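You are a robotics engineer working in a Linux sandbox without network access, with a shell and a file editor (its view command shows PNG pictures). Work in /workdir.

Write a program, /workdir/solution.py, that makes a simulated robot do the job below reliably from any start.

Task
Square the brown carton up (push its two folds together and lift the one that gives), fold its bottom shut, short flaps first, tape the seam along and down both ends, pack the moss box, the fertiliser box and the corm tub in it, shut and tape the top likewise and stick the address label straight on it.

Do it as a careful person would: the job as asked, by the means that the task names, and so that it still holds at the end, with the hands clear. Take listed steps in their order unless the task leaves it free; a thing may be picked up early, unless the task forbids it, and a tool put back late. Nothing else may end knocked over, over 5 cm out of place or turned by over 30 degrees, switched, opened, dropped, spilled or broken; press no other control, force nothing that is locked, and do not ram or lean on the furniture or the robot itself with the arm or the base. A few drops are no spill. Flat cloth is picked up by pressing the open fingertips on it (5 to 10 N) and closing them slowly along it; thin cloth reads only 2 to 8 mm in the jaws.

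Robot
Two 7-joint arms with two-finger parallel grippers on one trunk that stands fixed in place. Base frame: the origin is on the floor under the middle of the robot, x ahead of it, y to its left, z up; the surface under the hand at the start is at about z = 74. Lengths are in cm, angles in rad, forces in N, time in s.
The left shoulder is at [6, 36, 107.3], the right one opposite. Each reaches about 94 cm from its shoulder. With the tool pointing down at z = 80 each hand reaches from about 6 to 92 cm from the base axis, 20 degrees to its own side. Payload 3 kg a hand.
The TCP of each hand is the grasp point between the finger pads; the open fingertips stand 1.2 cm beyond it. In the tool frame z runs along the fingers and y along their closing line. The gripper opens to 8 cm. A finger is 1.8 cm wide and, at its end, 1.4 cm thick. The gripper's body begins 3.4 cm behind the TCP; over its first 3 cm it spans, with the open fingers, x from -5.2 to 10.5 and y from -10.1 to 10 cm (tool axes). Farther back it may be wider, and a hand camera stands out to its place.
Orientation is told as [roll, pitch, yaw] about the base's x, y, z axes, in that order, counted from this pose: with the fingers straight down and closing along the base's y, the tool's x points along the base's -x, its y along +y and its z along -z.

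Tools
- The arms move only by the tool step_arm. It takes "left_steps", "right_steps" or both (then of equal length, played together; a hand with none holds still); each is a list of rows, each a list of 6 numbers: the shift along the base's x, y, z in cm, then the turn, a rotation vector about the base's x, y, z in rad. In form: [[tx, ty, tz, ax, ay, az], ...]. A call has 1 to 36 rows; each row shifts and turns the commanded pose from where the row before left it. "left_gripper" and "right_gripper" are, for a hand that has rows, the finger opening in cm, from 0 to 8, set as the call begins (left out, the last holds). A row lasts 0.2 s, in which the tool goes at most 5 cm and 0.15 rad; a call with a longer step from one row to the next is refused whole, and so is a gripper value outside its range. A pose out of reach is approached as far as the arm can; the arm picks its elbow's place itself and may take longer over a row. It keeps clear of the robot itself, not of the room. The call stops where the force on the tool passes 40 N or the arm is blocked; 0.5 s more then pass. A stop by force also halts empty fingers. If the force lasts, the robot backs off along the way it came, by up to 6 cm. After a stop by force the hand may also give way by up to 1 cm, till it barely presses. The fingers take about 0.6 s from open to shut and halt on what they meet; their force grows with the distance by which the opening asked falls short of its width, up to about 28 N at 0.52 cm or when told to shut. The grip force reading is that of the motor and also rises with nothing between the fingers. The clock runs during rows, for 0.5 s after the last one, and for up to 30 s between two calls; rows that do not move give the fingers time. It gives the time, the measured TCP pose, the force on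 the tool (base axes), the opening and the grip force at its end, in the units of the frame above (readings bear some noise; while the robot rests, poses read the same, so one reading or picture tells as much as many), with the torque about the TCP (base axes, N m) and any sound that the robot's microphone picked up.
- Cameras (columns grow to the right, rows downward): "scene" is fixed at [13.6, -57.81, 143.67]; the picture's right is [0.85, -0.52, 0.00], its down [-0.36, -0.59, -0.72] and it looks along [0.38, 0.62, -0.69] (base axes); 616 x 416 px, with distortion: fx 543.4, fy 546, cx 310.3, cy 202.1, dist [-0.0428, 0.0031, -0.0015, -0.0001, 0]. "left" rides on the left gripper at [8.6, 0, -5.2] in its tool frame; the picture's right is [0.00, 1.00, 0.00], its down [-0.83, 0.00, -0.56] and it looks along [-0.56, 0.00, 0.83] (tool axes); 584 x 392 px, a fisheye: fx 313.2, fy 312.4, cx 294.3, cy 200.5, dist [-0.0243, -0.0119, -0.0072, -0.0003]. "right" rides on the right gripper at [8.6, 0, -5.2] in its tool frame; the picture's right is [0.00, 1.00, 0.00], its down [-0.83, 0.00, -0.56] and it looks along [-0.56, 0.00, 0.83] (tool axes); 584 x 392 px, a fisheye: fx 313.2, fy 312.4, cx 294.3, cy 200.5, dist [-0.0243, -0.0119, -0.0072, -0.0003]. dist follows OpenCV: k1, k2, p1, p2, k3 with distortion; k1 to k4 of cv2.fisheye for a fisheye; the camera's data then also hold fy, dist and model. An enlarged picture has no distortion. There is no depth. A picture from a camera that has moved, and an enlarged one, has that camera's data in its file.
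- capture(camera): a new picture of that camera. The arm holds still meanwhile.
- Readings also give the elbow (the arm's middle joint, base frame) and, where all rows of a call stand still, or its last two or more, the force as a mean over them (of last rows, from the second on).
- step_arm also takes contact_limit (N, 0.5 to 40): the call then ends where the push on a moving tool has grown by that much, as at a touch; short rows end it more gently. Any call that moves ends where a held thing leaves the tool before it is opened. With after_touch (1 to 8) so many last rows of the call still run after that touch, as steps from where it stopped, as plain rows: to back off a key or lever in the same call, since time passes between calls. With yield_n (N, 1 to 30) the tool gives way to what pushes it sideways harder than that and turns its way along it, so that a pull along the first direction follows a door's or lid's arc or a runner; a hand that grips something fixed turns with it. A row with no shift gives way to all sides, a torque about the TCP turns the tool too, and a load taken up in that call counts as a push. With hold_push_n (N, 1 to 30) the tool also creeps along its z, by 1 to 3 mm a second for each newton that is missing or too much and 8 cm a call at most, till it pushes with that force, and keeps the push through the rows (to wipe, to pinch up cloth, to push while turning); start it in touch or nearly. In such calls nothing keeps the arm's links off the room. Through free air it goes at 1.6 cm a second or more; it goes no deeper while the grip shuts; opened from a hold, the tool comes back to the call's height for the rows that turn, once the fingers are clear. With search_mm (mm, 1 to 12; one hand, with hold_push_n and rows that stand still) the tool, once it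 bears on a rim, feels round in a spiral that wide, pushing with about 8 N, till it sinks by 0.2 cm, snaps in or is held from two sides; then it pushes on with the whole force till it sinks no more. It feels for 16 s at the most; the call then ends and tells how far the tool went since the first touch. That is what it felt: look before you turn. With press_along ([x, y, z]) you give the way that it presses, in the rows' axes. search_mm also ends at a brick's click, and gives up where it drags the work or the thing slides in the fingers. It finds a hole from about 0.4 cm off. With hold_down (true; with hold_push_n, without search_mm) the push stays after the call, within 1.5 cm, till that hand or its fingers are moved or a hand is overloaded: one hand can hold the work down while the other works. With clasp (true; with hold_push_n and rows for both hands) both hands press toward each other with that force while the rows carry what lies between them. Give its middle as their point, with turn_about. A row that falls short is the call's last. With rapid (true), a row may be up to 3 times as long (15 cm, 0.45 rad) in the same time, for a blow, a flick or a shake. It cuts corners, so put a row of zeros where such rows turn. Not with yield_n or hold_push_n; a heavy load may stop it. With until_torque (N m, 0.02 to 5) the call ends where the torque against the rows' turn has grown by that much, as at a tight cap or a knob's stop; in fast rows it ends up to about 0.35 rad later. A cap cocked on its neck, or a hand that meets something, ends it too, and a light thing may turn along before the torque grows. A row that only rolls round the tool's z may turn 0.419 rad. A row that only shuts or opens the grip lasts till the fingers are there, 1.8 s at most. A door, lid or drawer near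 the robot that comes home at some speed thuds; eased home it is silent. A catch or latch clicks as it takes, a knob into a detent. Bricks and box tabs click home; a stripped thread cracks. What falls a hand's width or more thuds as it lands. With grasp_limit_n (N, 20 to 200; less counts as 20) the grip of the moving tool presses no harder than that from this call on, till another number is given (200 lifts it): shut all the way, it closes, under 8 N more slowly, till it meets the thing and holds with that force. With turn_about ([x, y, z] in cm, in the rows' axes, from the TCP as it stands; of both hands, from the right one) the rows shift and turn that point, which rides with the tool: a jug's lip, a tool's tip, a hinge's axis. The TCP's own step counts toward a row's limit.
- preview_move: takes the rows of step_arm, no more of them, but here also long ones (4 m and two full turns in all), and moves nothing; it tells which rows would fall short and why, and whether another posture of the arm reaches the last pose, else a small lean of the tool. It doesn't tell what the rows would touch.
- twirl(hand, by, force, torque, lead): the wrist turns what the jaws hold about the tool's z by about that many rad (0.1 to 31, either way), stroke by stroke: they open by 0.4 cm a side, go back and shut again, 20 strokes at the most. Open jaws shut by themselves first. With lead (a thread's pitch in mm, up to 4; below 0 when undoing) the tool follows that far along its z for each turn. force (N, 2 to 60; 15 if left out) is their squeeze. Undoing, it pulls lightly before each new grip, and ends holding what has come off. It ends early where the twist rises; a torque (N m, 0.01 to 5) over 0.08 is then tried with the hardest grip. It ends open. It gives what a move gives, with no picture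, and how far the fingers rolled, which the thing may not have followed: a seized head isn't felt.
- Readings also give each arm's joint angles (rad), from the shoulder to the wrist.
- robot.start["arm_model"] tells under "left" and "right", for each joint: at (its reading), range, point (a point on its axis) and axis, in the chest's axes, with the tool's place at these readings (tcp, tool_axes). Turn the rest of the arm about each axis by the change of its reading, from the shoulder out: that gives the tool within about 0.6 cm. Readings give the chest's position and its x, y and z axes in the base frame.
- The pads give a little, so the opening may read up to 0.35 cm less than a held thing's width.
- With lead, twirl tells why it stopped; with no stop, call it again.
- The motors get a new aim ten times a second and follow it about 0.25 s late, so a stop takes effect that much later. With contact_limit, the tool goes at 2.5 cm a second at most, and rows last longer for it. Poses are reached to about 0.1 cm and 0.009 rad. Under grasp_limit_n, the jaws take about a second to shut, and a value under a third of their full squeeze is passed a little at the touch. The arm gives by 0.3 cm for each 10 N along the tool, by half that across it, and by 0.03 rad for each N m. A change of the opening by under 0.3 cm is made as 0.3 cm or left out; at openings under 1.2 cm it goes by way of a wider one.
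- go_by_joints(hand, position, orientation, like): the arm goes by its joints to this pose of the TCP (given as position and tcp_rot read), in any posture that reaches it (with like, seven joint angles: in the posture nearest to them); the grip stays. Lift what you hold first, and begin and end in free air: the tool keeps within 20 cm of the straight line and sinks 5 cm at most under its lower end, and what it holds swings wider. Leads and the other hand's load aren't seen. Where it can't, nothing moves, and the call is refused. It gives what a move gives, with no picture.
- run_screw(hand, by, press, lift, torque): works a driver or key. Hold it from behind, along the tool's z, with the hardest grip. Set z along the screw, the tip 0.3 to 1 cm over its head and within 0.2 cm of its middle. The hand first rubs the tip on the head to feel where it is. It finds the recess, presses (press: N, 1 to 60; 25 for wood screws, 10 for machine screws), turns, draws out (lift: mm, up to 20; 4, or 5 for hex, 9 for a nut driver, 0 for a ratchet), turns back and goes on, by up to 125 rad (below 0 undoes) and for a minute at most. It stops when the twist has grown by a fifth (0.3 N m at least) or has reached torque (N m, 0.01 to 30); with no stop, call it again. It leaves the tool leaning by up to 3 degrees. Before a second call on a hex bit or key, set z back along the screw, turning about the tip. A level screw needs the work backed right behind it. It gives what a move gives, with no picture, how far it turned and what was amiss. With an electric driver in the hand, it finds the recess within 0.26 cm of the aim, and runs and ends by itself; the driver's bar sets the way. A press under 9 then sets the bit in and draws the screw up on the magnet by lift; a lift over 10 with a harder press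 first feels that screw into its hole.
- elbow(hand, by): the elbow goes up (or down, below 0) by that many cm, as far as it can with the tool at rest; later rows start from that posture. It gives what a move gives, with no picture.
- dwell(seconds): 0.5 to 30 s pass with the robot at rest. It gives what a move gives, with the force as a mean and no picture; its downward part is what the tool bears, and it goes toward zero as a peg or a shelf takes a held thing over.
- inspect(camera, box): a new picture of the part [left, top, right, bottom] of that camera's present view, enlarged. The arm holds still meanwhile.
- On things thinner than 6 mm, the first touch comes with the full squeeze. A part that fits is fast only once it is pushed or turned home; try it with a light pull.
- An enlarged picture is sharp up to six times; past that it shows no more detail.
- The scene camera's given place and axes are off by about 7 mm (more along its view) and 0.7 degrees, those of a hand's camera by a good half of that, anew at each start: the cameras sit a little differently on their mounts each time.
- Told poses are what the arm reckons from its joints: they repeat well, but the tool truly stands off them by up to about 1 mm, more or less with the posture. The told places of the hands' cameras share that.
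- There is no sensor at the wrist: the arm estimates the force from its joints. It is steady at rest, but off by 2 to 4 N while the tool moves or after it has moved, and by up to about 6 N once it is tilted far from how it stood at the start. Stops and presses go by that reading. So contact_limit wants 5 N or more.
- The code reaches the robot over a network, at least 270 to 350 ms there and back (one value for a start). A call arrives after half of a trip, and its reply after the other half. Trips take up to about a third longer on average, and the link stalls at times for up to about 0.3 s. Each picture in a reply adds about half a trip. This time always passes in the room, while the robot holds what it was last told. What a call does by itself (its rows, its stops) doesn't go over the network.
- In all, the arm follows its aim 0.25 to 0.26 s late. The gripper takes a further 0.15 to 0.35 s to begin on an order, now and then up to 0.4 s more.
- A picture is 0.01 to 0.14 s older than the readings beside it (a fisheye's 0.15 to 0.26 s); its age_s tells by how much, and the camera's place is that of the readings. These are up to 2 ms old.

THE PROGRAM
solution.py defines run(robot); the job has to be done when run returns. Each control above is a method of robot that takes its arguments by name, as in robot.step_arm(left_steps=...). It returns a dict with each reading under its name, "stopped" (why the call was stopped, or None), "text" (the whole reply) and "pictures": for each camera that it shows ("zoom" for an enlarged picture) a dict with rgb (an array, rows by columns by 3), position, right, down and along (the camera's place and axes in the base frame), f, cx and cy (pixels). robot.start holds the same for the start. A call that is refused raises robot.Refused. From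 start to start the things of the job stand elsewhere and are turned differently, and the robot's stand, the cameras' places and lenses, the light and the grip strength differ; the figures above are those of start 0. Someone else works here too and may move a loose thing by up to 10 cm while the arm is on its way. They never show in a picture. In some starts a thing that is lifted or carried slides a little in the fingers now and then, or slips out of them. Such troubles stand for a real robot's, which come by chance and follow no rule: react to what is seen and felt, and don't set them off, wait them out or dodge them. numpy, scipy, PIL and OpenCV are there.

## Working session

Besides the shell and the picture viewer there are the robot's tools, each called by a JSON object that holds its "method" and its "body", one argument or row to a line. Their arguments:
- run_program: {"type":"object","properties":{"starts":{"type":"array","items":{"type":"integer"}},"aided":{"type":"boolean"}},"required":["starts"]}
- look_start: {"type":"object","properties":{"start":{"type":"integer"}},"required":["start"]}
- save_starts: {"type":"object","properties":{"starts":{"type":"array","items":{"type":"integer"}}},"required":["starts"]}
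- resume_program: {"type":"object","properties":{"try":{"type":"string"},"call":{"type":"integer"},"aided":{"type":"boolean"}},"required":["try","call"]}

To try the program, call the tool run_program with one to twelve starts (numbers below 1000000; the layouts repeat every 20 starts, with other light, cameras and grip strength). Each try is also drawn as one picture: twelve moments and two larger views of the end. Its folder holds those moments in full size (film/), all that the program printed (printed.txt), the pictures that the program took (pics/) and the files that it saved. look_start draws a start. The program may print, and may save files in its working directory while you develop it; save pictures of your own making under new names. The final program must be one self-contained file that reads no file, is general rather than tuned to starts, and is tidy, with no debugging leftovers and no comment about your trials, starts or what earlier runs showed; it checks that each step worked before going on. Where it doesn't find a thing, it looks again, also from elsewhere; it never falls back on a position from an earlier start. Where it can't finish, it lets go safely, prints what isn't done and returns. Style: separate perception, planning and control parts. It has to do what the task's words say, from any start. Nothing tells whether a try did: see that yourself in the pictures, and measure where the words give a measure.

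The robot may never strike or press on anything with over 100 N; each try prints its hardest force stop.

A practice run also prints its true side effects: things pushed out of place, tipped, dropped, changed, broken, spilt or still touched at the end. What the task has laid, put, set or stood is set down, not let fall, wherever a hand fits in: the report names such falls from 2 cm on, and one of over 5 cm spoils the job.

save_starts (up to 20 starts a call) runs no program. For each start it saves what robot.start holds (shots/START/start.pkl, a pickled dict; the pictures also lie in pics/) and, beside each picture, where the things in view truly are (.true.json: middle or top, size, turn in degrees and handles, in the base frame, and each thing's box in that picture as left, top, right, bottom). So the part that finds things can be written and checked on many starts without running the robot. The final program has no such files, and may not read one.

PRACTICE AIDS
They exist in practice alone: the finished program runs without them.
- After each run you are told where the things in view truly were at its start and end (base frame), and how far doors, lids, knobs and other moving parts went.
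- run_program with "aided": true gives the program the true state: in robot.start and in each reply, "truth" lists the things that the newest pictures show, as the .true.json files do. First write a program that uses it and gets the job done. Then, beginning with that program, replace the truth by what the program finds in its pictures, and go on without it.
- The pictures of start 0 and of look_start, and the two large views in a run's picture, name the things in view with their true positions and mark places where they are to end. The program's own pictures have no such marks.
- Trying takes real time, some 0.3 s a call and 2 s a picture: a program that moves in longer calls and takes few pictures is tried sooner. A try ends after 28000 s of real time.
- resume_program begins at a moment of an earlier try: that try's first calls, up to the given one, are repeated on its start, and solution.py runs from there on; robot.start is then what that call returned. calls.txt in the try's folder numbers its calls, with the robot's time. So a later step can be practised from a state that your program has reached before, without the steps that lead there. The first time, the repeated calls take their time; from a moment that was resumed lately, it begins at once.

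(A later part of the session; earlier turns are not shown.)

```bash
cd /workdir && sed -n 288,398p src/44_job.py; cat src/32_strokes.py
```

```text
    def stand_on_flaps(self):
        self.stand(self.places[BOTTOM])

    def lay_down(self):
        """Clasps the carton by its short walls and tips it away from the robot."""
        if self.world.carton.stance == "lying":
            return
        hands, standing, lying = self.hands, self.carton_in_place(), self.places[TURNING]
        self.states = [standing, lying, replace(lying, x=standing.x, y=standing.y)]

        def pair(part, half_width, lift=0.0):
            return clasp_pair(standing, lying, part, half_width, lift)

        self.travel_both(("clasp left", "clasp right"), pair(0, 13, 12), pair(0, 10), pair(0.5, 10), pair(1, 10))
        hands.both(pair(0, 12, 3), step=3, grip=5)
        hands.both(pair(0, 12), step=1)
        hands.both(pair(0, 11), step=1)
        hands.both(pair(0, 9.95), step=0.2)
        hands.both(pair(0, 9.95, 1.5), step=0.5)
        hands.both(*[pair(k / 9, 9.95, 1.5) for k in range(1, 10)], step=1.5, turn=0.1)
        hands.both(pair(1, 9.95, 0.3), pair(1, 10.8, 0.3), step=0.3)
        hands.both(pair(1, 12, 0.3), pair(1, 12, 5), step=1)
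        hands.both(pair(1, 14, 18), step=3)
        self.look_at_carton(lying)

    def stand_upright(self):
        self.stand(replace(self.places[TOP], flaps=(OPEN, SHUT)))

    # ---------------------------------------------------------------------------- packing

    def spread_flaps(self):
        """Bends the long flaps outwards, so that the hand can reach down into the carton."""
        hands, carton = self.hands, self.carton_in_place()
        self.travel_both(("spread left", "far side"), *[spread_pair(carton, *at) for at in ((22, 10), (22,), (-100,))])
        hands.both(spread_pair(carton, 22, 4), step=2, grip=5)
        hands.both(spread_pair(carton, 22), step=1)
        hands.both(*[spread_pair(carton, angle) for angle in range(0, -101, -20)], step=0.5)
        hands.wait(5)
        hands.both(*[spread_pair(carton, *at) for at in ((-70,), (-40,), (-30, 3))], step=1)
        hands.both(spread_pair(carton, -30, 12), step=3)
        spread = carton.with_flaps(*carton.flaps[0][:2], -57, -57)
        if max(self.look_at_carton(spread, carton).flaps[0][2:]) > -35:
            raise Trouble("the long flaps do not stay spread")

    def is_packed(self, name):
        """Whether the article's colour shows inside the carton, from over its own half or the other one."""
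        carton, (along, floor) = self.world.carton, PACKING[name]
        inside = patch(carton.at(0, 0, floor + 3), 9 * carton.along, 5.5 * carton.side)
        for half, posture in sorted(((3, "pack, camera left"), (-3, "pack, camera right")), key=lambda way: -way[0] * along):
            self.travel("left", posture, pack_pose(carton, half, 100))
            if coloured_share(self.eyes.look("left"), GOODS[name][0], inside) > 0.03:
                return True
        return False

    def pack(self, name):
        if name not in self.world.goods:
            return
        hands, carton = self.hands, self.carton_in_place()
        along, floor = PACKING[name]
        article, grip = self.take(name)
        if grip.pitch:
            self.set_down(free_spot(self.planner, self.world, article, TOP.occupied(carton)), grip)
            article, grip = self.take(name, pitches=(0,))
        inward = -np.sign(along)
        low = max(79.9, floor + article.size[2] + TIP - GRIP_DEPTH + 0.1)
        self.travel("left", "pack, camera left" if along > 0 else "pack, camera right",
                    pack_pose(carton, along + inward, 100), pack_pose(carton, along, low))
        hands.go("left", pack_pose(carton, along + inward, 92), step=3)
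        hands.go("left", pack_pose(carton, along + inward, low + 5), pack_pose(carton, along, low + 2.5), step=1)
        hands.go("left", pack_pose(carton, along, low), step=0.3, contact_limit=25)
        self.let_go_of(grip)
        hands.go("left", pack_pose(carton, along + inward / 2, 86), step=1)
        hands.go("left", pack_pose(carton, along + inward, 100), step=3)
        if not self.is_packed(name):
            self.lost = replace(article, x=carton.x, y=carton.y)
            raise Trouble("the %s is not seen in the carton" % name)

    # ---------------------------------------------------------------------------- closing

    def fold_short_flaps(self):
        """Bends both short flaps well past flat, as far as the load allows, since they spring back."""
        hands, carton = self.hands, self.carton_in_place()
        radius, limits, rest = (3.3, (121, 106), 60) if carton.stance == "upright" else (2.3, (150, 150), 80)

        def pair(angle):
            return short_flap_pair(carton, angle, radius, np.interp(angle, [0, 60, 150], [60, 50, 44]), limits)

        start = min(-25, *[angle - 20 for angle in carton.flaps[0][:2]])
        self.travel_both(("end left", "end right"), [shifted(backed(pose, 4), 8 * Z) for pose in pair(start)], pair(start), pair(120))
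        hands.both(pair(start), step=2, grip=4)
        hands.both(*[pair(angle) for angle in (0, 20, 40, 60, 90, limits[1] - 25)], step=0.5)
        hands.both(pair(limits[0]), step=0.15)
        hands.wait(7)
        hands.both(pair(100), pair(rest - 5), [shifted(backed(pose, 4), 2 * Z) for pose in pair(rest - 5)], step=0.6)
        hands.both([shifted(backed(pose, 10), 10 * Z) for pose in pair(rest - 5)], step=3)
        folded = carton.with_flaps(rest, rest, *carton.flaps[0][2:])
        if min(self.look_at_carton(folded, carton).flaps[0][:2]) < 40:
            raise Trouble("the short flaps have sprung back")

    def hold_short_flaps(self):
        """The right hand keeps the short flaps flat. The empty carton tips easily, so it is held between their tips."""
        hands, carton = self.hands, self.world.carton
        if carton.stance == "upright":
            hands.go("right", short_flap_holder(carton, 5.5), step=2, grip=8)
            hands.go("right", short_flap_holder(carton, -0.3), step=0.4)
        else:
            hands.go("right", short_flap_holder(carton, 3), step=2, grip=2.8)
            hands.go("right", short_flap_holder(carton, -0.2), step=0.6)
            hands.grip("right", 4.6)
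            hands.go("right", short_flap_holder(carton, -1.4), step=0.3)

# ======================================================================================
# Planning: the strokes of the job
# ======================================================================================

# Joint angles that suit each kind of stroke; the planner starts its search from them.
POSTURE = {
    "overhead": (0.0, 0.0, 0.0, 2.2, 0.0, 1.0, 0.0),
    "parked right": (1.5, 0.0, -1.9, 2.05, 0.0, 1.1, -0.4),
    "slide left": (0.45, 0.6, 0.15, 2.2, 0.0, 0.35, -0.3),
    "slide right": (0.2, 0.5, 0.1, 2.3, 0.0, 0.3, 1.0),
    "flat left": (0.45, 0.6, 0.15, 2.2, 0.0, 0.35, -1.0),
    "flat right": (1.0, 0.6, -0.8, 2.45, 1.3, 0.55, 0.9),
    "end left": (0.3, 0.4, 0.3, 2.2, 1.6, 0.7, 0.7),
    "end right": (0.3, 0.5, -0.6, 2.3, 1.3, 1.4, 0.4),
    "near side": (1.0, 0.1, 0.3, 2.4, -1.4, 1.0, -0.8),
    "far side": (0.2, 0.3, 0.0, 1.8, 0.0, 1.5, -3.0),
    "stand up": (0.7, 0.4, 0.5, 2.35, -1.8, 1.1, -0.5),
    "hold shut": (1.7, 1.3, -1.1, 1.5, 0.6, 1.1, 1.7),
    "tape": (-0.1, 0.7, 0.5, 1.2, 0.4, 2.4, 0.2),
    "clasp left": (0.3, 0.5, 0.3, 2.3, 2.2, 1.2, -0.9),
    "clasp right": (0.1, 0.5, -0.5, 2.4, 1.4, 1.8, -0.8),
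    "spread left": (1.0, 0.1, 0.3, 2.4, -1.0, 1.0, 0.0),
    "pack, camera left": (0.5, 0.4, 0.3, 1.8, -0.1, 1.3, -0.8),
    "pack, camera right": (1.8, 1.1, -1.5, 1.6, 1.1, 1.5, 1.8),
    "take label": (0.3, 0.4, 0.1, 2.3, -2.3, 0.5, -2.1),
    "lay label": (0.8, 0.5, 0.0, 2.0, 1.6, 0.6, -0.6),
    "press label": (0.3, 0.5, -0.6, 2.3, 1.3, 1.4, -2.7),
}
TIP, EDGE, FINGER, CARD = 1.2, 0.85, 1.4, 0.35


def leaning(point, inward, tilt, edge=0.0, camera_up=True):
    """Fingers tilted from the vertical towards inward, with their upper (+) or lower (-) tip edge at the point."""
    fingers, up = sin(tilt) * inward - cos(tilt) * Z, cos(tilt) * inward + sin(tilt) * Z
    return point - TIP * fingers - edge * up, axes_zx(fingers, up if camera_up else -up)


def inwards(thing):
    """The ways towards the middle for the left hand and the right hand."""
    return thing.along, -thing.along


def blend(first, second, part):
    start = first.values()[:3]
    x, y, yaw = start + part * (second.values()[:3] - start)
    return replace(first, x=x, y=y, yaw=yaw)


def drag_pair(flat, height):
    """Both hands' fingertips so far above the flat carton."""
    camera_side = heading(flat.yaw + 225)
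    return [leaning(flat.at(along, 0, TABLE + top + height), camera_side, 0) for along, top in ((-11, 0.9), (11, 1.1))]


def fold_stop(flat, along, tilt=4.0, height=0.25):
    """The left fingertips against the left fold, which has moved on by along."""
    return leaning(flat.at(along - 16.5, 0, TABLE + height), flat.along, tilt, EDGE, camera_up=False)


def fold_lift(flat, along, height):
    """The right fingertips in the right fold, measured from where the left fold lay."""
    return leaning(flat.at(along - 16.5, 0, TABLE + height), -flat.along, 4, EDGE)


def fold_pair(flat, gap, height):
    """Both hands so far outside the folds."""
    return fold_stop(flat, -gap, height=height), fold_lift(flat, 33 + gap, max(height, 0.9))


def opening_pairs(flat, span):
    """The left fold is pushed along the table while the right one is lifted, so that the walls rise."""
    stages = [(2, 1.4, 4, 0.25), (8, 1.3, 4, 0.25), (13, 1.0, 4, 0.3), (20, 0.8, 4, 0.35), (30, 0.7, 4, 0.4),
              (40, 0.6, 10, 0.7), (50, 0.5, 17, 0.9), (60, 0.3, 23, 1.05), (70, 0.2, 27, 1.15), (79, 0.1, 27, 1.15)]
    return [(fold_stop(flat, 12.9 - 13 * cos(angle) + squeeze / 2, tilt, height),
             fold_lift(flat, span - squeeze / 2, 0.45 + 13 * sin(angle))) for angle, squeeze, tilt, height in stages]


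def wall_arc(flat, span, angle, press=0.0):
    """The right fingertips on the upper right fold as the walls swing to this angle."""
    return fold_lift(flat, span - 13 * cos(79) + 13 * cos(angle), 0.45 + 13 * sin(angle) - press)


def squared(flat):
    return Carton(*flat.at(4.1, 0, 0)[:2], flat.yaw)


def stand_pose(lying, standing, part, lift=0.0):
    """The left hand on the near flap of the left wall, part of the way from lying to standing."""
    now, angle = blend(lying, standing, part), 90 * part
    foot = Carton.MIDDLE[standing.stance] - TABLE + 0.1
    middle = now.at(0, 0, TABLE + Carton.SHORT * cos(angle) + foot * sin(angle) + lift)
    turn = rotation(-now.along, angle)
    tool = rotation(-now.along, angle - 60) @ axes_zy(-Z, now.along)
    return middle + turn @ (-10.17 * now.along - 9.7 * now.side + 2 * Z), tool


def clasp_pair(standing, lying, part, half_width, lift=0.0):
    """Both hands' fingertips on the short walls, part of the way from standing to lying."""
    now, angle = blend(standing, lying, part), 90 * part
    middle = now.at(0, 0, TABLE + 11.05 * cos(angle) + Carton.SHORT * sin(angle) + lift)
    point = middle + rotation(-now.along, angle) @ (2.5 * Z - 4 * now.side)
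    roll, pair = rotation(-now.along, angle - 60), []
    for inward in inwards(now):
        position, axes = leaning(-half_width * inward, inward, 83)
        pair.append((point + roll @ position, roll @ axes))
    return pair


def carry_pair(carton, half_width, lift=0.0):
    """Both hands' fingertips on the short walls of the standing carton; they only hold when nearly square to them."""
    return [leaning(carton.middle + (3.0 + lift) * Z - half_width * inward, inward, 80, EDGE) for inward in inwards(carton)]


def flap_pose(hinge, inward, angle, radius, tilt, camera_up=True):
    """Fingertips that roll on a flap's outer face without sliding; their lower edge bears at the radius."""
    along, face = sin(angle) * inward + cos(angle) * Z, sin(angle) * Z - cos(angle) * inward
    if angle > 90 - tilt:
        return leaning(hinge + radius * along + CARD * face, inward, tilt, -EDGE, camera_up)
    if angle >= -tilt:
        return leaning(hinge + (radius + 2 * EDGE) * along + CARD * face, inward, tilt, EDGE, camera_up)
    rim = leaning(hinge + Carton.FLAP * along + CARD * face, inward, tilt, EDGE, camera_up)
    return backed(rim, radius + 2 * EDGE - Carton.FLAP)


def short_flap_pair(carton, angle, radius, tilt, limits=(180, 180)):
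    return [flap_pose(carton.middle + 4.2 * Z - 10 * inward, inward, min(angle, limit), radius, tilt)
            for inward, limit in zip(inwards(carton), limits)]


def short_flap_holder(carton, height, back=2.7):
    """The right hand with one finger at the tip of each short flap."""
    return leaning(carton.middle + (4.55 + height) * Z + back * carton.side, -carton.side, 15, -EDGE, camera_up=False)


def near_flap_pose(carton, angle, radius=3.9):
    tilt = np.interp(angle, [45, 94], [70, 64])
    return flap_pose(carton.middle + 4.55 * Z - 6.5 * carton.side, carton.side, angle, radius, tilt)


def far_flap_pose(carton, angle):
    hinge = carton.middle + 4.55 * Z + 6.5 * carton.side - 3 * carton.along
    return flap_pose(hinge, -carton.side, angle, 3.8, np.interp(angle, [-57, 0], [5, 20]), camera_up=False)


def spread_pair(carton, angle, lift=0.0):
    """Both hands hooked inside the long flaps."""
    pair = []
    for inward, last_tilt in ((carton.side, 18), (-carton.side, 0)):
        along, face = sin(angle) * inward + cos(angle) * Z, cos(angle) * inward - sin(angle) * Z
        point = carton.middle + (4.55 + lift) * Z - 6.5 * inward + 5 * along + 0.2 * face
        pair.append(leaning(point, inward, np.interp(angle, [-80, 0, 22], [last_tilt, 28, 30]), -EDGE, camera_up=False))
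    return pair


def seam_point(carton, along, height, side=0.0):
    return carton.middle + (4.8 + height) * Z + along * carton.along + side * carton.side


def seam_holder(carton, height, along=5.0, side=0.0, turn=35.0):
    """The open left hand with one finger on each long flap, aslant so that the gun can pass."""
    return leaning(seam_point(carton, along, height, side), yawed(turn) @ carton.side, 52, -EDGE, camera_up=False)


def end_holder(carton, height, side=-4.4):
    """The open left hand beside the laid tape."""
    return seam_holder(carton, height, -4.4, side, 10)


def holder_change(carton):
    """The left hand's way from the seam to where it waits for the gun to pass."""
    return [seam_holder(carton, 2.5, 5, -4), seam_holder(carton, 4, -1, -8, 25), end_holder(carton, 4, -8)]


# The gun is gripped next to its roll, with the hand tilted so that the handle rests against the camera.
GUN_GRIP, GUN_TILT, GUN_WIDTH = vec(-4.2, -1.72, 0.0), 17.0, 2.2
GUN_AXES = np.column_stack([(-cos(GUN_TILT), 0, sin(GUN_TILT)), Y, (-sin(GUN_TILT), 0, -cos(GUN_TILT))])
ROLLER = GUN_AXES @ vec(18.35, -3.28, 0.0)
GUN_BALLS = placed(np.array(
    row_of_balls((-14, -1.7, 0), (-3, -1.7, 0), 1.6, 6) + row_of_balls((14.2, -5, -1.7), (14.2, -5, 1.7), 1.3, 3)
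    + row_of_balls((-2, -2, -1.3), (12, -3.5, -1.3), 1.6, 7)
    + [np.r_[point, 2.9] for point in disc(vec(*Gun.HUB, 0), 3)[::3]]), (-GUN_AXES @ GUN_GRIP, GUN_AXES))

# The roller's way as (along, height over the top, the gun's lean): up the left wall, along the seam, down the right wall.
TAPE_START = [(-13.5, 4, 16), (-13.3, -3.8, 13), (-12.3, -3.8, 10)]
TAPE_UP = [(-10.5, -3.8, 10), (-10.5, -1.2, 10)]
TAPE_CORNER = [(-10.5, 0, 10), (-10.7, 0.5, 10), (-10.5, 1.0, 10), (-9.3, 1.0, 8), (-8, 0.8, 8)]
TAPE_ALONG = [(-5.5, 0.8, 8), (8.5, 0.8, 10)]
# Past the right corner the roller only grazes the carton; pressed there, it would jam and prise the jaws open.
TAPE_OVER = [(10.3 + radius * sin(turn), radius * cos(turn) - 0.05, 10 + turn / 2)
             for turn, radius in ((0, 0.9), (22, 0.9), (45, 1.0), (68, 1.15), (90, 1.25))]
TAPE_DOWN = [(11.45, -1.3, 62), (10.75, -1.8, 68), (10.7, -4.6, 70)]
TAPE_CUT = [(11.35, -4.6, lean) for lean in (55, 45, 38, 33, 29, 25)]
TAPE_AWAY = [(13, -4.6, 25), (16, -3, 25), (17, 6, 25)]


def gun_grip(gun, height=0.0):
    return gun.at(*GUN_GRIP[:2], 76.9 + height), yawed(gun.yaw) @ GUN_AXES.T


def tape_poses(carton, stations, longer=0.0):
    """Tool poses for the roller's stations; the roller stands so much farther from the jaws than usual."""
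    poses = []
    for along, height, lean in stations:
        nose = -cos(lean) * Z - sin(lean) * carton.along
        roll = sin(lean) * Z - cos(lean) * carton.along
        tool = np.column_stack([nose, roll, np.cross(nose, roll)]) @ GUN_AXES.T
        poses.append((seam_point(carton, along, height) - tool @ ROLLER - longer * nose, tool))
    return poses


# Where each of the goods goes: its place along the carton and the height that it rests at.
PACKING = {"moss box": (4.0, 74.8), "fertiliser box": (4.0, 78.8), "corm tub": (-4.0, 74.8)}


def pack_pose(carton, along, z):
    """The hand over the carton's long axis, its camera over the other half."""
    return carton.at(along, 0, z), axes_zx(-Z, -np.sign(along) * carton.along)


LABEL_BALLS = np.array(row_of_balls((0, 0, 3), (0, 0, 7), 3.2, 3))


def label_grip(label):
    """The jaws, tilted to clear the table, round the end of the label that juts from the feeder."""
    fingers = cos(40) * label.along - sin(40) * Z
    return label.at(-1.43, 0, label.z + 0.4) - (1.35 + TIP) * fingers, axes_zx(fingers, -label.side)


def label_spot(carton):
    """Where the label is to lie: on the near half of the top, along the seam."""
    x, y, z = seam_point(carton, 0, 0, -3.2)
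    return Label(x, y, carton.yaw, z)


def label_lay(spot, height=0.0):
    """The held label slants down so that its free third lies on the spot."""
    fingers = cos(46) * spot.along - sin(46) * Z
    return spot.at(1.43, 0, spot.z + height) - 5.1 * fingers, axes_zx(fingers, -spot.side)


def label_press(spot, along, height, tilt=42.0):
    return leaning(spot.at(along, 0, spot.z + height), -spot.along, tilt, -EDGE, camera_up=False)
```

```bash
cd /workdir && cat src/34_layout.py src/40_hands.py
```

```text
# ======================================================================================
# Planning: where on the bench to work
# ======================================================================================

@dataclass
class Stroke:
    """Poses that one hand goes through, for trying a place out."""
    hand: str
    posture: str
    poses: list
    load: np.ndarray = field(default_factory=lambda: np.zeros((0, 4)))

    def balls(self):
        tool = np.vstack([PALM_BALLS, finger_balls(5.0), self.load])
        return np.vstack([placed(tool, pose) for pose in self.poses])


def paired(left, right, pairs):
    return [Stroke(hand, posture, [pair[k] for pair in pairs]) for k, (hand, posture) in enumerate(zip(HANDS, (left, right)))]


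def squaring_strokes(flat):
    """Groups of strokes; those of one group go on at the same time."""
    pairs, lying = opening_pairs(flat, 33.0), squared(flat)
    return [paired("flat left", "flat right", [fold_pair(flat, 1, 0.25)] + pairs[4::2]),
            [Stroke("right", "flat right", [wall_arc(flat, 33.0, 135)])],
            [Stroke("left", "stand up", [backed(stand_pose(lying, lying, 0), back) for back in (5, 0)])]]


def closing_strokes(carton):
    tape = [tape_poses(carton, part) for part in (TAPE_START + TAPE_ALONG[:1], TAPE_ALONG[1:] + TAPE_OVER[2::2] + TAPE_DOWN[-1:])]
    return [[Stroke("left", "hold shut", [seam_holder(carton, 0)]), Stroke("right", "tape", tape[0], GUN_BALLS)],
            [Stroke("left", "hold shut", holder_change(carton)), Stroke("right", "tape", tape[0][-1:], GUN_BALLS)],
            [Stroke("left", "hold shut", [end_holder(carton, 0)]), Stroke("right", "tape", tape[1], GUN_BALLS)],
            paired("end left", "end right", [short_flap_pair(carton, *at) for at in ((-25, 3, 60), (120, 3, 46))]),
            [Stroke("left", "near side", [near_flap_pose(carton, angle) for angle in (-60, 0, 94)]),
             Stroke("right", "far side", [short_flap_holder(carton, 0)] + [far_flap_pose(carton, a) for a in (-57, 97)])]]


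def bottom_strokes(carton):
    pairs = [clasp_pair(carton, carton, part, width) for part, width in ((0, 12), (0, 10), (0.25, 10))]
    return closing_strokes(carton) + [paired("clasp left", "clasp right", pairs)]


def turning_strokes(lying):
    pairs = [clasp_pair(lying, lying, part, width, 0.3) for part, width in ((0.5, 10), (0.75, 10), (1, 10), (1, 12))]
    upright = replace(lying, stance="upright")
    return [paired("clasp left", "clasp right", pairs),
            [Stroke("left", "stand up", [backed(stand_pose(lying, upright, 0), 5), stand_pose(lying, upright, 0.25, 2)])]]


def filling_strokes(carton):
    spot = label_spot(carton)
    return [[Stroke("left", "stand up", [stand_pose(carton, carton, part) for part in (0.5, 0.75, 1)])],
            paired("spread left", "far side", [spread_pair(carton, angle) for angle in (22, -40, -100)]),
            [Stroke("left", "pack, camera left", [pack_pose(carton, 4, z) for z in (100, 80)])],
            [Stroke("left", "pack, camera right", [pack_pose(carton, -4, z) for z in (100, 80)])],
            [Stroke("left", "lay label", [label_lay(spot)])],
            [Stroke("right", "press label", [label_press(spot, 2.9, 0)])]]


def reach_merit(planner, groups):
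    """The least comfort of the arms over the groups of strokes."""
    least, loads = 9.0, dict(planner.load)
    for group in groups:
        outlines = []
        for stroke in group:
            planner.load[stroke.hand] = stroke.load
            track, merit = planner.follow(stroke.hand, stroke.poses, vec(*POSTURE[stroke.posture]))
            least = min(least, merit)
            if track:
                outlines.append([planner.balls(stroke.hand, q) for q in track])
        if len(outlines) == 2:
            left, right = outlines
            pairs = zip(left, right) if len(left) == len(right) else product(left, right)
            least = min(least, *[gap_between(*pair) - 1 for pair in pairs])
        if least < -20:
            break
    planner.load = loads
    return least


def at_places(balls, places):
    """Balls given in a thing's own axes, for each place (x, y, yaw)."""
    c, s = np.cos(np.radians(places[:, 2:])), np.sin(np.radians(places[:, 2:]))
    x, y, z, radius = balls.T
    return np.stack(np.broadcast_arrays(places[:, :1] + c * x - s * y, places[:, 1:2] + s * x + c * y, z, radius), -1)


def gaps_at(balls, places, boxes):
    """For each place: the gap from the balls to the boxes, which are less sure sideways than in height."""
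    boxes = [box.widened() for box in boxes]
    top = max(box.corners()[:, 2].max() for box in boxes)
    balls = balls[balls[:, 2] - balls[:, 3] < top + 4]
    if len(balls) == 0:
        return np.full(len(places), 99.0)
    return np.concatenate([gap_to_boxes(at_places(balls, part), boxes)
                           for part in np.array_split(places, len(places) // 100 + 1)])


def slab_balls(length, width, z):
    """Points that cover a level rectangle."""
    xs, ys = [np.linspace(-size / 2, size / 2, int(size / 2.5) + 2) for size in (length, width)]
    points = level_grid(xs, ys, z).reshape(-1, 3)
    return np.c_[points, np.zeros(len(points))]


class Stage:
    """A part of the job that is done in one place: its strokes and the room that the carton takes."""

    def __init__(self, thing, strokes, body, footprint, packed=False):
        self.thing, self.strokes, self.footprint = thing, strokes, footprint
        own = [stroke for group in strokes(thing(0, 0, 0)) for stroke in group]
        self.bare = np.vstack([body] + [stroke.balls() for stroke in own if len(stroke.load) == 0])
        self.all = np.vstack([self.bare] + [stroke.balls() for stroke in own if len(stroke.load)])
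        self.beside_goods = body if packed else self.all

    def room(self, world, places):
        """For each place: the gap to what cannot be put aside, less any overhang of the table's edge."""
        support = world.bench.inside(at_places(self.footprint, places)).min(axis=1)
        gaps = [gaps_at(self.all, places, [box]) for box in world.fixed_boxes()]
        return np.minimum.reduce(gaps + [gaps_at(self.bare, places, world.gun.boxes()), support])

    def roominess(self, world, places):
        """For each place: the worth of its room, less something for each of the goods that is in the way."""
        in_way = sum(gaps_at(self.beside_goods, places, article.boxes()) < GOODS_GAP for article in world.goods.values())
        return ease(self.room(world, places)) - CROWDING * in_way

    def reach(self, planner, place):
        return ease(reach_merit(planner, self.strokes(self.thing(*place))))

    def occupied(self, thing):
        return at_places(self.beside_goods, thing.values()[None, :3])[0]


GOODS_GAP, CROWDING = 0.5, 1.0
SQUARING = Stage(FlatCarton, squaring_strokes, slab_balls(FlatCarton.LENGTH, FlatCarton.WIDTH, TABLE + 0.6),
                 slab_balls(FlatCarton.LENGTH, 9, TABLE))
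BOTTOM = Stage(lambda x, y, yaw: Carton(x, y, yaw, "on flaps"), bottom_strokes,
               slab_balls(21, 15, TABLE + 1), slab_balls(21, 15, TABLE))
TURNING = Stage(lambda x, y, yaw: Carton(x, y, yaw, "lying", (OPEN, SHUT)), turning_strokes,
                slab_balls(21, 22, TABLE + 1), slab_balls(21, 12, TABLE))
TOP = Stage(lambda x, y, yaw: Carton(x, y, yaw, "upright"),
            lambda carton: closing_strokes(carton) + filling_strokes(carton),
            np.vstack([slab_balls(23, 27, TABLE + height) for height in (1, 8)]), slab_balls(21, 15, TABLE), True)


def place_grid(world, yaws):
    """Places between the gun and the feeder, and how much each strays from the handiest one."""
    xs, ys = np.arange(36.0, 68, 1.5), np.arange(world.gun.y + 18, world.feeder.y - 15, 1.5)
    places = np.stack(np.meshgrid(xs, ys, yaws), -1).reshape(-1, 3)
    return places, (((places - [51, -18, -91]) / [9, 14, 12]) ** 2).sum(axis=1)


def best_place(places, scores, correction, trials=500):
    """The place with the best score after a correction (never above zero) that is costly to work out."""
    best, top = None, -np.inf
    for k in np.argsort(-scores)[:trials]:
        if scores[k] > top + 0.1:
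            score = scores[k] + correction(places[k])
            if score > top:
                best, top = places[k], score
    return best


def ease(gap):
    """Worth of a gap: each cm counts for much while it is tight and for nothing once it is ample."""
    return np.interp(gap, [-20, 0.3, 1.1, 3.0], [-90, -2.0, -0.35, 0.0])


def choose_work_place(planner, world, stage):
    places, stray = place_grid(world, np.arange(-106.0, -70, 5))
    return stage.thing(*best_place(places, stage.roominess(world, places) - stray, partial(stage.reach, planner)))


def worth_moving(planner, world, stage, goal):
    """Whether the stage would be much easier with the standing carton at the goal, and the hands can take it there."""
    places = np.array([world.carton.values()[:3], goal.values()[:3]])
    here, there = stage.roominess(world, places) + [stage.reach(planner, place) for place in places]
    if here > there - 0.8:
        return False
    groups = [paired("end left", "end right", [carry_pair(stage.thing(*place), width) for width in (12.5, 10)]) for place in places]
    hands = np.vstack([stroke.balls() for group in groups for stroke in group])
    return gap_to_boxes(hands, world.boxes(without=world.carton)) > 0.3 and reach_merit(planner, groups) > -0.3


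DRAG_BALLS = np.vstack([slab_balls(FlatCarton.LENGTH, FlatCarton.WIDTH, TABLE + 0.6)] + [
    Stroke(hand, "", [pose]).balls() for hand, pose in zip(HANDS, drag_pair(FlatCarton(0, 0, 0), 0))])


def drag_track(world, goal):
    """Places through which the flat carton is best slid to the goal, and the worth of that way."""
    start, fixed = world.carton.values(), world.fixed_boxes() + world.gun.boxes()
    if np.allclose(start, goal):
        return start[None], 0.0
    vias = [np.r_[start[:2] + reach * heading(way)[:2], start[2] + part * (goal[2] - start[2])]
            for reach in (4, 8) for way in range(0, 360, 45) for part in (0, 0.5)]
    options = []
    for via in [(start + goal) / 2] + vias:
        track = np.vstack([np.linspace(start, via, 7), np.linspace(via, goal, 7)[1:]])
        gaps = gaps_at(DRAG_BALLS, track, fixed)
        support = world.bench.inside(at_places(SQUARING.footprint, track)).min(axis=1)
        squeeze = min(0.0, (gaps[1:] - np.minimum(gaps[0] + 0.3 * np.arange(1, 13), 1.5)).min())
        overhang = min(0.0, support.min() - min(support[0], 0.0))
        in_way = sum(gaps_at(DRAG_BALLS, track, a.boxes()).min() < GOODS_GAP for a in world.goods.values())
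        length = np.linalg.norm(np.diff(track[:, :2], axis=0), axis=1).sum()
        options.append((2 * squeeze + overhang - 0.5 * CROWDING * in_way - 0.02 * length - 0.4, len(options), track))
    worth, _, track = max(options)
    return track, worth


def choose_squaring_track(planner, world):
    """The way of the flat carton to where it is squared; a single place if it can stay."""
    places, stray = place_grid(world, np.arange(-106.0, -60, 5))
    here = world.carton.values()
    places, stray = np.vstack([here, places]), np.r_[(((here - [51, -18, -91]) / [9, 14, 12]) ** 2).sum(), stray]
    scores = SQUARING.roominess(world, places) - 0.4 * stray
    scores[0] += 0.4

    def correction(place):
        return SQUARING.reach(planner, place) + min(0.0, drag_track(world, place)[1] + 0.4)
    return drag_track(world, best_place(places, scores, correction))[0]


GRIP_DEPTH = 1.3


@dataclass
class Grip:
    """How an article is held: the tool's pose, the width between the jaws and how far the hand leans back."""
    pose: tuple
    width: float
    pitch: float

    @property
    def opening(self):
        return min(8.0, self.width + 2.4)

    def resembles(self, other):
        shift, turn = self.pose[0] - other.pose[0], turn_between(self.pose[1], other.pose[1])
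        return np.linalg.norm(shift) < 2 and np.linalg.norm(turn) < math.radians(14)

    def load(self, article):
        """The held article as balls in the tool's axes."""
        length, height = max(article.size[:2]), article.size[2]
        radius = math.hypot(min(article.size[:2]), height) / 2
        reach = max(0.0, length / 2 - radius + 0.5) * (Y if self.width == length else X)
        middle = (TIP - GRIP_DEPTH + height / 2) * Z
        return np.array(row_of_balls(middle - reach, middle + reach, radius, 3))


def grip_options(article, pitches):
    """(drawback, grip) for the ways in which the left hand can take the article from above."""
    if article.round:
        ways = [(yaw, article.size[1], 0.0) for yaw in range(0, 360, 30)]
    else:
        ways = [(article.yaw + turn, article.size[1], 0.0) for turn in (0, 180)]
        ways += [(article.yaw + turn, article.size[0], 1.3) for turn in (90, 270) if article.size[0] < 7.2]
    for (yaw, width, drawback), roll, pitch in product(ways, (0, -6, 6, -12, 12), pitches):
        tool = rotation(heading(yaw), roll) @ rotation(heading(yaw - 90), pitch) @ axes_zx(-Z, heading(yaw))
        pose = article.at(0, 0, article.top - GRIP_DEPTH) - TIP * tool[:, 2], tool
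        yield drawback + abs(roll) / 10 + pitch / 15 + abs(wrap(yaw - 165)) / 300, Grip(pose, width, pitch)


def rank_grips(article, boxes, pitches=(0,)):
    """(worth, grip) for each grip among the boxes, the best first."""
    boxes, ranked = [box.widened() for box in boxes], []
    for drawback, grip in grip_options(article, pitches):
        balls = np.vstack([PALM_BALLS, finger_balls(grip.opening)])
        ranked.append((ease(2 * float(gap_to_boxes(placed(balls, grip.pose), boxes)) + 0.5) - drawback, grip))
    return sorted(ranked, key=lambda option: -option[0])


def free_spot(planner, world, article, occupied):
    """The article moved to a near spot that is clear of the occupied balls and leaves room to grip it."""
    boxes, shoulder = world.boxes(without=article), planner.arms["left"].points[0]
    xs, ys = np.arange(26.0, 76), np.arange(world.feeder.y - 32, world.feeder.y + 14)
    places = np.stack(np.meshgrid(xs, ys, [0] if article.round else np.arange(0, 180, 30)), -1).reshape(-1, 3)
    foot = slab_balls(*article.size[:2], TABLE + 1)
    places = places[(world.bench.inside(at_places(foot, places)).min(axis=1) > 1.0) & (gaps_at(foot, places, boxes) > 0.5)
                    & (np.linalg.norm(places[:, :2] - shoulder[:2], axis=1) < 73)]
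    low = occupied[occupied[:, 2] - occupied[:, 3] < article.top + 2]
    gaps = np.array([gap_to_boxes(low, [article.moved(place).boxes()[0].widened()]) for place in places])
    if len(places) == 0 or gaps.max() < GOODS_GAP:
        return article
    scores = ease(2 * gaps) - np.linalg.norm(places[:, :2] - article.values()[:2], axis=1) / 40
    return article.moved(best_place(places, scores, lambda place: rank_grips(article.moved(place), boxes)[0][0]))
# ======================================================================================
# Control: the hands
# ======================================================================================

class Hands:
    """Moves the two arms and keeps their latest readings."""

    def __init__(self, robot):
        self.robot = robot
        self.reading = robot.start
        self.planner = Planner(robot.start)
        self.aim = {hand: self.pose(hand) for hand in HANDS}
        self.sounds = []

    def pose(self, hand):
        turn = Rotation.from_euler("xyz", self.reading[hand + "_tcp_rot"]).as_matrix()
        return vec(*self.reading[hand + "_position"]), turn @ TOOL_DOWN

    def joints(self, hand):
        return vec(*self.reading[hand + "_joint angles"])

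    def force(self, hand):
        return vec(*self.reading[hand + "_ft_force"])

    def opening(self, hand):
        return self.reading[hand + "_opening"]

    def balls(self, hand):
        return self.planner.balls(hand, self.joints(hand))

    def _note(self, reply):
        self.reading = reply
        for hand in HANDS:
            self.planner.opening[hand] = self.opening(hand)
        for line in reply["text"].splitlines():
            if line.startswith("heard:"):
                self.sounds += [word.strip() for word in line[len("heard:"):].split(",")]

    def wait(self, seconds):
        self._note(self.robot.dwell(seconds=seconds))

    def _rows(self, paths, step, turn):
        rows = {hand: [] for hand in paths}
        paths = {hand: [self.aim[hand]] + path for hand, path in paths.items()}
        for i in range(max(map(len, paths.values())) - 1):
            legs = {}
            for hand, path in paths.items():
                a, b = path[min(i, len(path) - 1)], path[min(i + 1, len(path) - 1)]
                legs[hand] = np.r_[b[0] - a[0], turn_between(a[1], b[1])]
            size = max(max(np.linalg.norm(leg[:3]) / step, np.linalg.norm(leg[3:]) / turn) for leg in legs.values())
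            count = max(1, math.ceil(size - 1e-6))
            for hand, leg in legs.items():
                rows[hand] += [(leg / count).tolist()] * count
        return rows

    def move(self, paths, step=4.0, turn=0.13, grip=None, **options):
        """Plays {hand: poses} together; step (cm) and turn (rad) are the most for one row.

        With a contact_limit it tells whether the hand touched something.
        """
        rows = self._rows(paths, step, turn)
        if grip is not None:
            options.update({hand + "_gripper": grip for hand in paths})
        for first in range(0, len(next(iter(rows.values()))), 36):
            steps = {hand + "_steps": rows[hand][first:first + 36] for hand in rows}
            self._note(self.robot.step_arm(**steps, **options))
            if self.reading["stopped"]:
                self.aim.update({hand: self.pose(hand) for hand in paths})
                if "contact_limit" in options:
                    return True
                raise Trouble("a move was stopped: " + self.reading["stopped"])
        for hand, path in paths.items():
            self.aim[hand], (position, axes) = path[-1], self.pose(hand)
            give = 1.2 + np.linalg.norm(self.force(hand)) / 15
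            twist = np.linalg.norm(turn_between(axes, path[-1][1]))
            if np.linalg.norm(position - path[-1][0]) > give or twist > 0.1:
                self.aim[hand] = self.pose(hand)
                raise Trouble("the %s hand fell short of its aim" % hand)
        return False

    def go(self, hand, *poses, **options):
        return self.move({hand: list(poses)}, **options)

    def both(self, *pairs, **options):
        """Plays (left pose, right pose) pairs."""
        return self.move({hand: [pair[k] for pair in pairs] for k, hand in enumerate(HANDS)}, **options)

    def grip(self, hand, opening, **options):
        self.go(hand, *[self.aim[hand]] * 6, grip=opening, **options)

    def travel(self, hand, poses, posture):
        """Goes round all obstacles to the first pose, in a posture that suits the poses after it too."""
        start = self.joints(hand)
        for q in self.planner.way(hand, start, poses, [vec(*posture), start], self.balls(other(hand))):
            self._swing(hand, q)
        if np.linalg.norm(self.aim[hand][0] - poses[0][0]) > 0.8:
            self.go(hand, poses[0])

    def park(self, hand, y):
        """Takes the hand up and to its own side of y; the right shoulder also turns out of the left wrist's way."""
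        if hand == "left":
            pose, posture = (vec(38, y + 33, 112), TOOL_DOWN), POSTURE["overhead"]
        else:
            pose, posture = self.planner.arms[hand].pose(POSTURE["parked right"]), POSTURE["parked right"]
        if np.linalg.norm(self.aim[hand][0] - pose[0]) > 3:
            self.travel(hand, [pose], posture)

    def withdraw(self, hand):
        """Gently takes the hand off whatever it touches and lifts it, as far as that goes."""
        for back, up in ((2.5, 1), (3, 6), (0, 10)):
            self.aim[hand] = self.pose(hand)
            if self.aim[hand][0][2] < 104:
                with suppress(Trouble):
                    self.go(hand, shifted(backed(self.aim[hand], back), up * Z), step=0.5, contact_limit=20)

    def _swing(self, hand, q):
        arm = self.planner.arms[hand]
        position, axes = arm.pose(q)
        angles = Rotation.from_matrix(axes @ TOOL_DOWN.T).as_euler("xyz")
        try:
            self._note(self.robot.go_by_joints(hand=hand, position=position.tolist(),
                                               orientation=angles.tolist(), like=q.tolist()))
        except self.robot.Refused:
            start = self.joints(hand)
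            count = int(np.abs(q - start).max() / 0.12) + 2
            self.go(hand, *[arm.pose(between) for between in np.linspace(start, q, count)[1:]])
            return
        self.aim[hand] = self.pose(hand)
        if self.reading["stopped"]:
            raise Trouble("a move was stopped: " + self.reading["stopped"])

    def shoot(self, hand):
        """A picture from the hand's camera, with what is needed to place it."""
        picture = self.robot.capture(camera=hand)["pictures"][hand]
        return Shot(hand, picture, self.pose(hand), self.opening(hand), self.balls(other(hand)))


class Eyes:
    """Takes the hand cameras to viewpoints and turns their pictures into views."""

    def __init__(self, hands):
        self.hands = hands
        self.mounts, self.tables = {}, {}

    def _shots(self, hand, viewpoints):
        shots = []
        for pose in viewpoints:
            try:
                self.hands.travel(hand, [pose], POSTURE["overhead"])
            except NoWay:
                continue
            shots.append(self.hands.shoot(hand))
        return shots

    def _view(self, shot):
        return View(shot, self.mounts[shot.hand], self.tables[shot.hand])

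    def survey(self, offset):
        """Views of the whole bench, which also tell how the cameras sit and how they show the table."""
        viewpoints = {hand: [shifted(pose, offset) for pose in survey_viewpoints(hand)] for hand in HANDS}
        self.hands.travel("right", viewpoints["right"][-1:], POSTURE["overhead"])
        shots = {"left": self._shots("left", viewpoints["left"]), "right": self._shots("right", viewpoints["right"][::-1])}
        if min(map(len, shots.values())) < 3:
            raise Trouble("the bench could not be looked over")
        self.mounts = find_mounts(shots["left"] + shots["right"])
        self.tables = {hand: table_tints(shots[hand]) for hand in HANDS}
        return [self._view(shot) for hand in HANDS for shot in shots[hand]]

    def look(self, hand, *viewpoints):
        """Views from those of the viewpoints that can be reached; without any, from where the hand is."""
        shots = self._shots(hand, viewpoints) if viewpoints else [self.hands.shoot(hand)]
        return [self._view(shot) for shot in shots]
```

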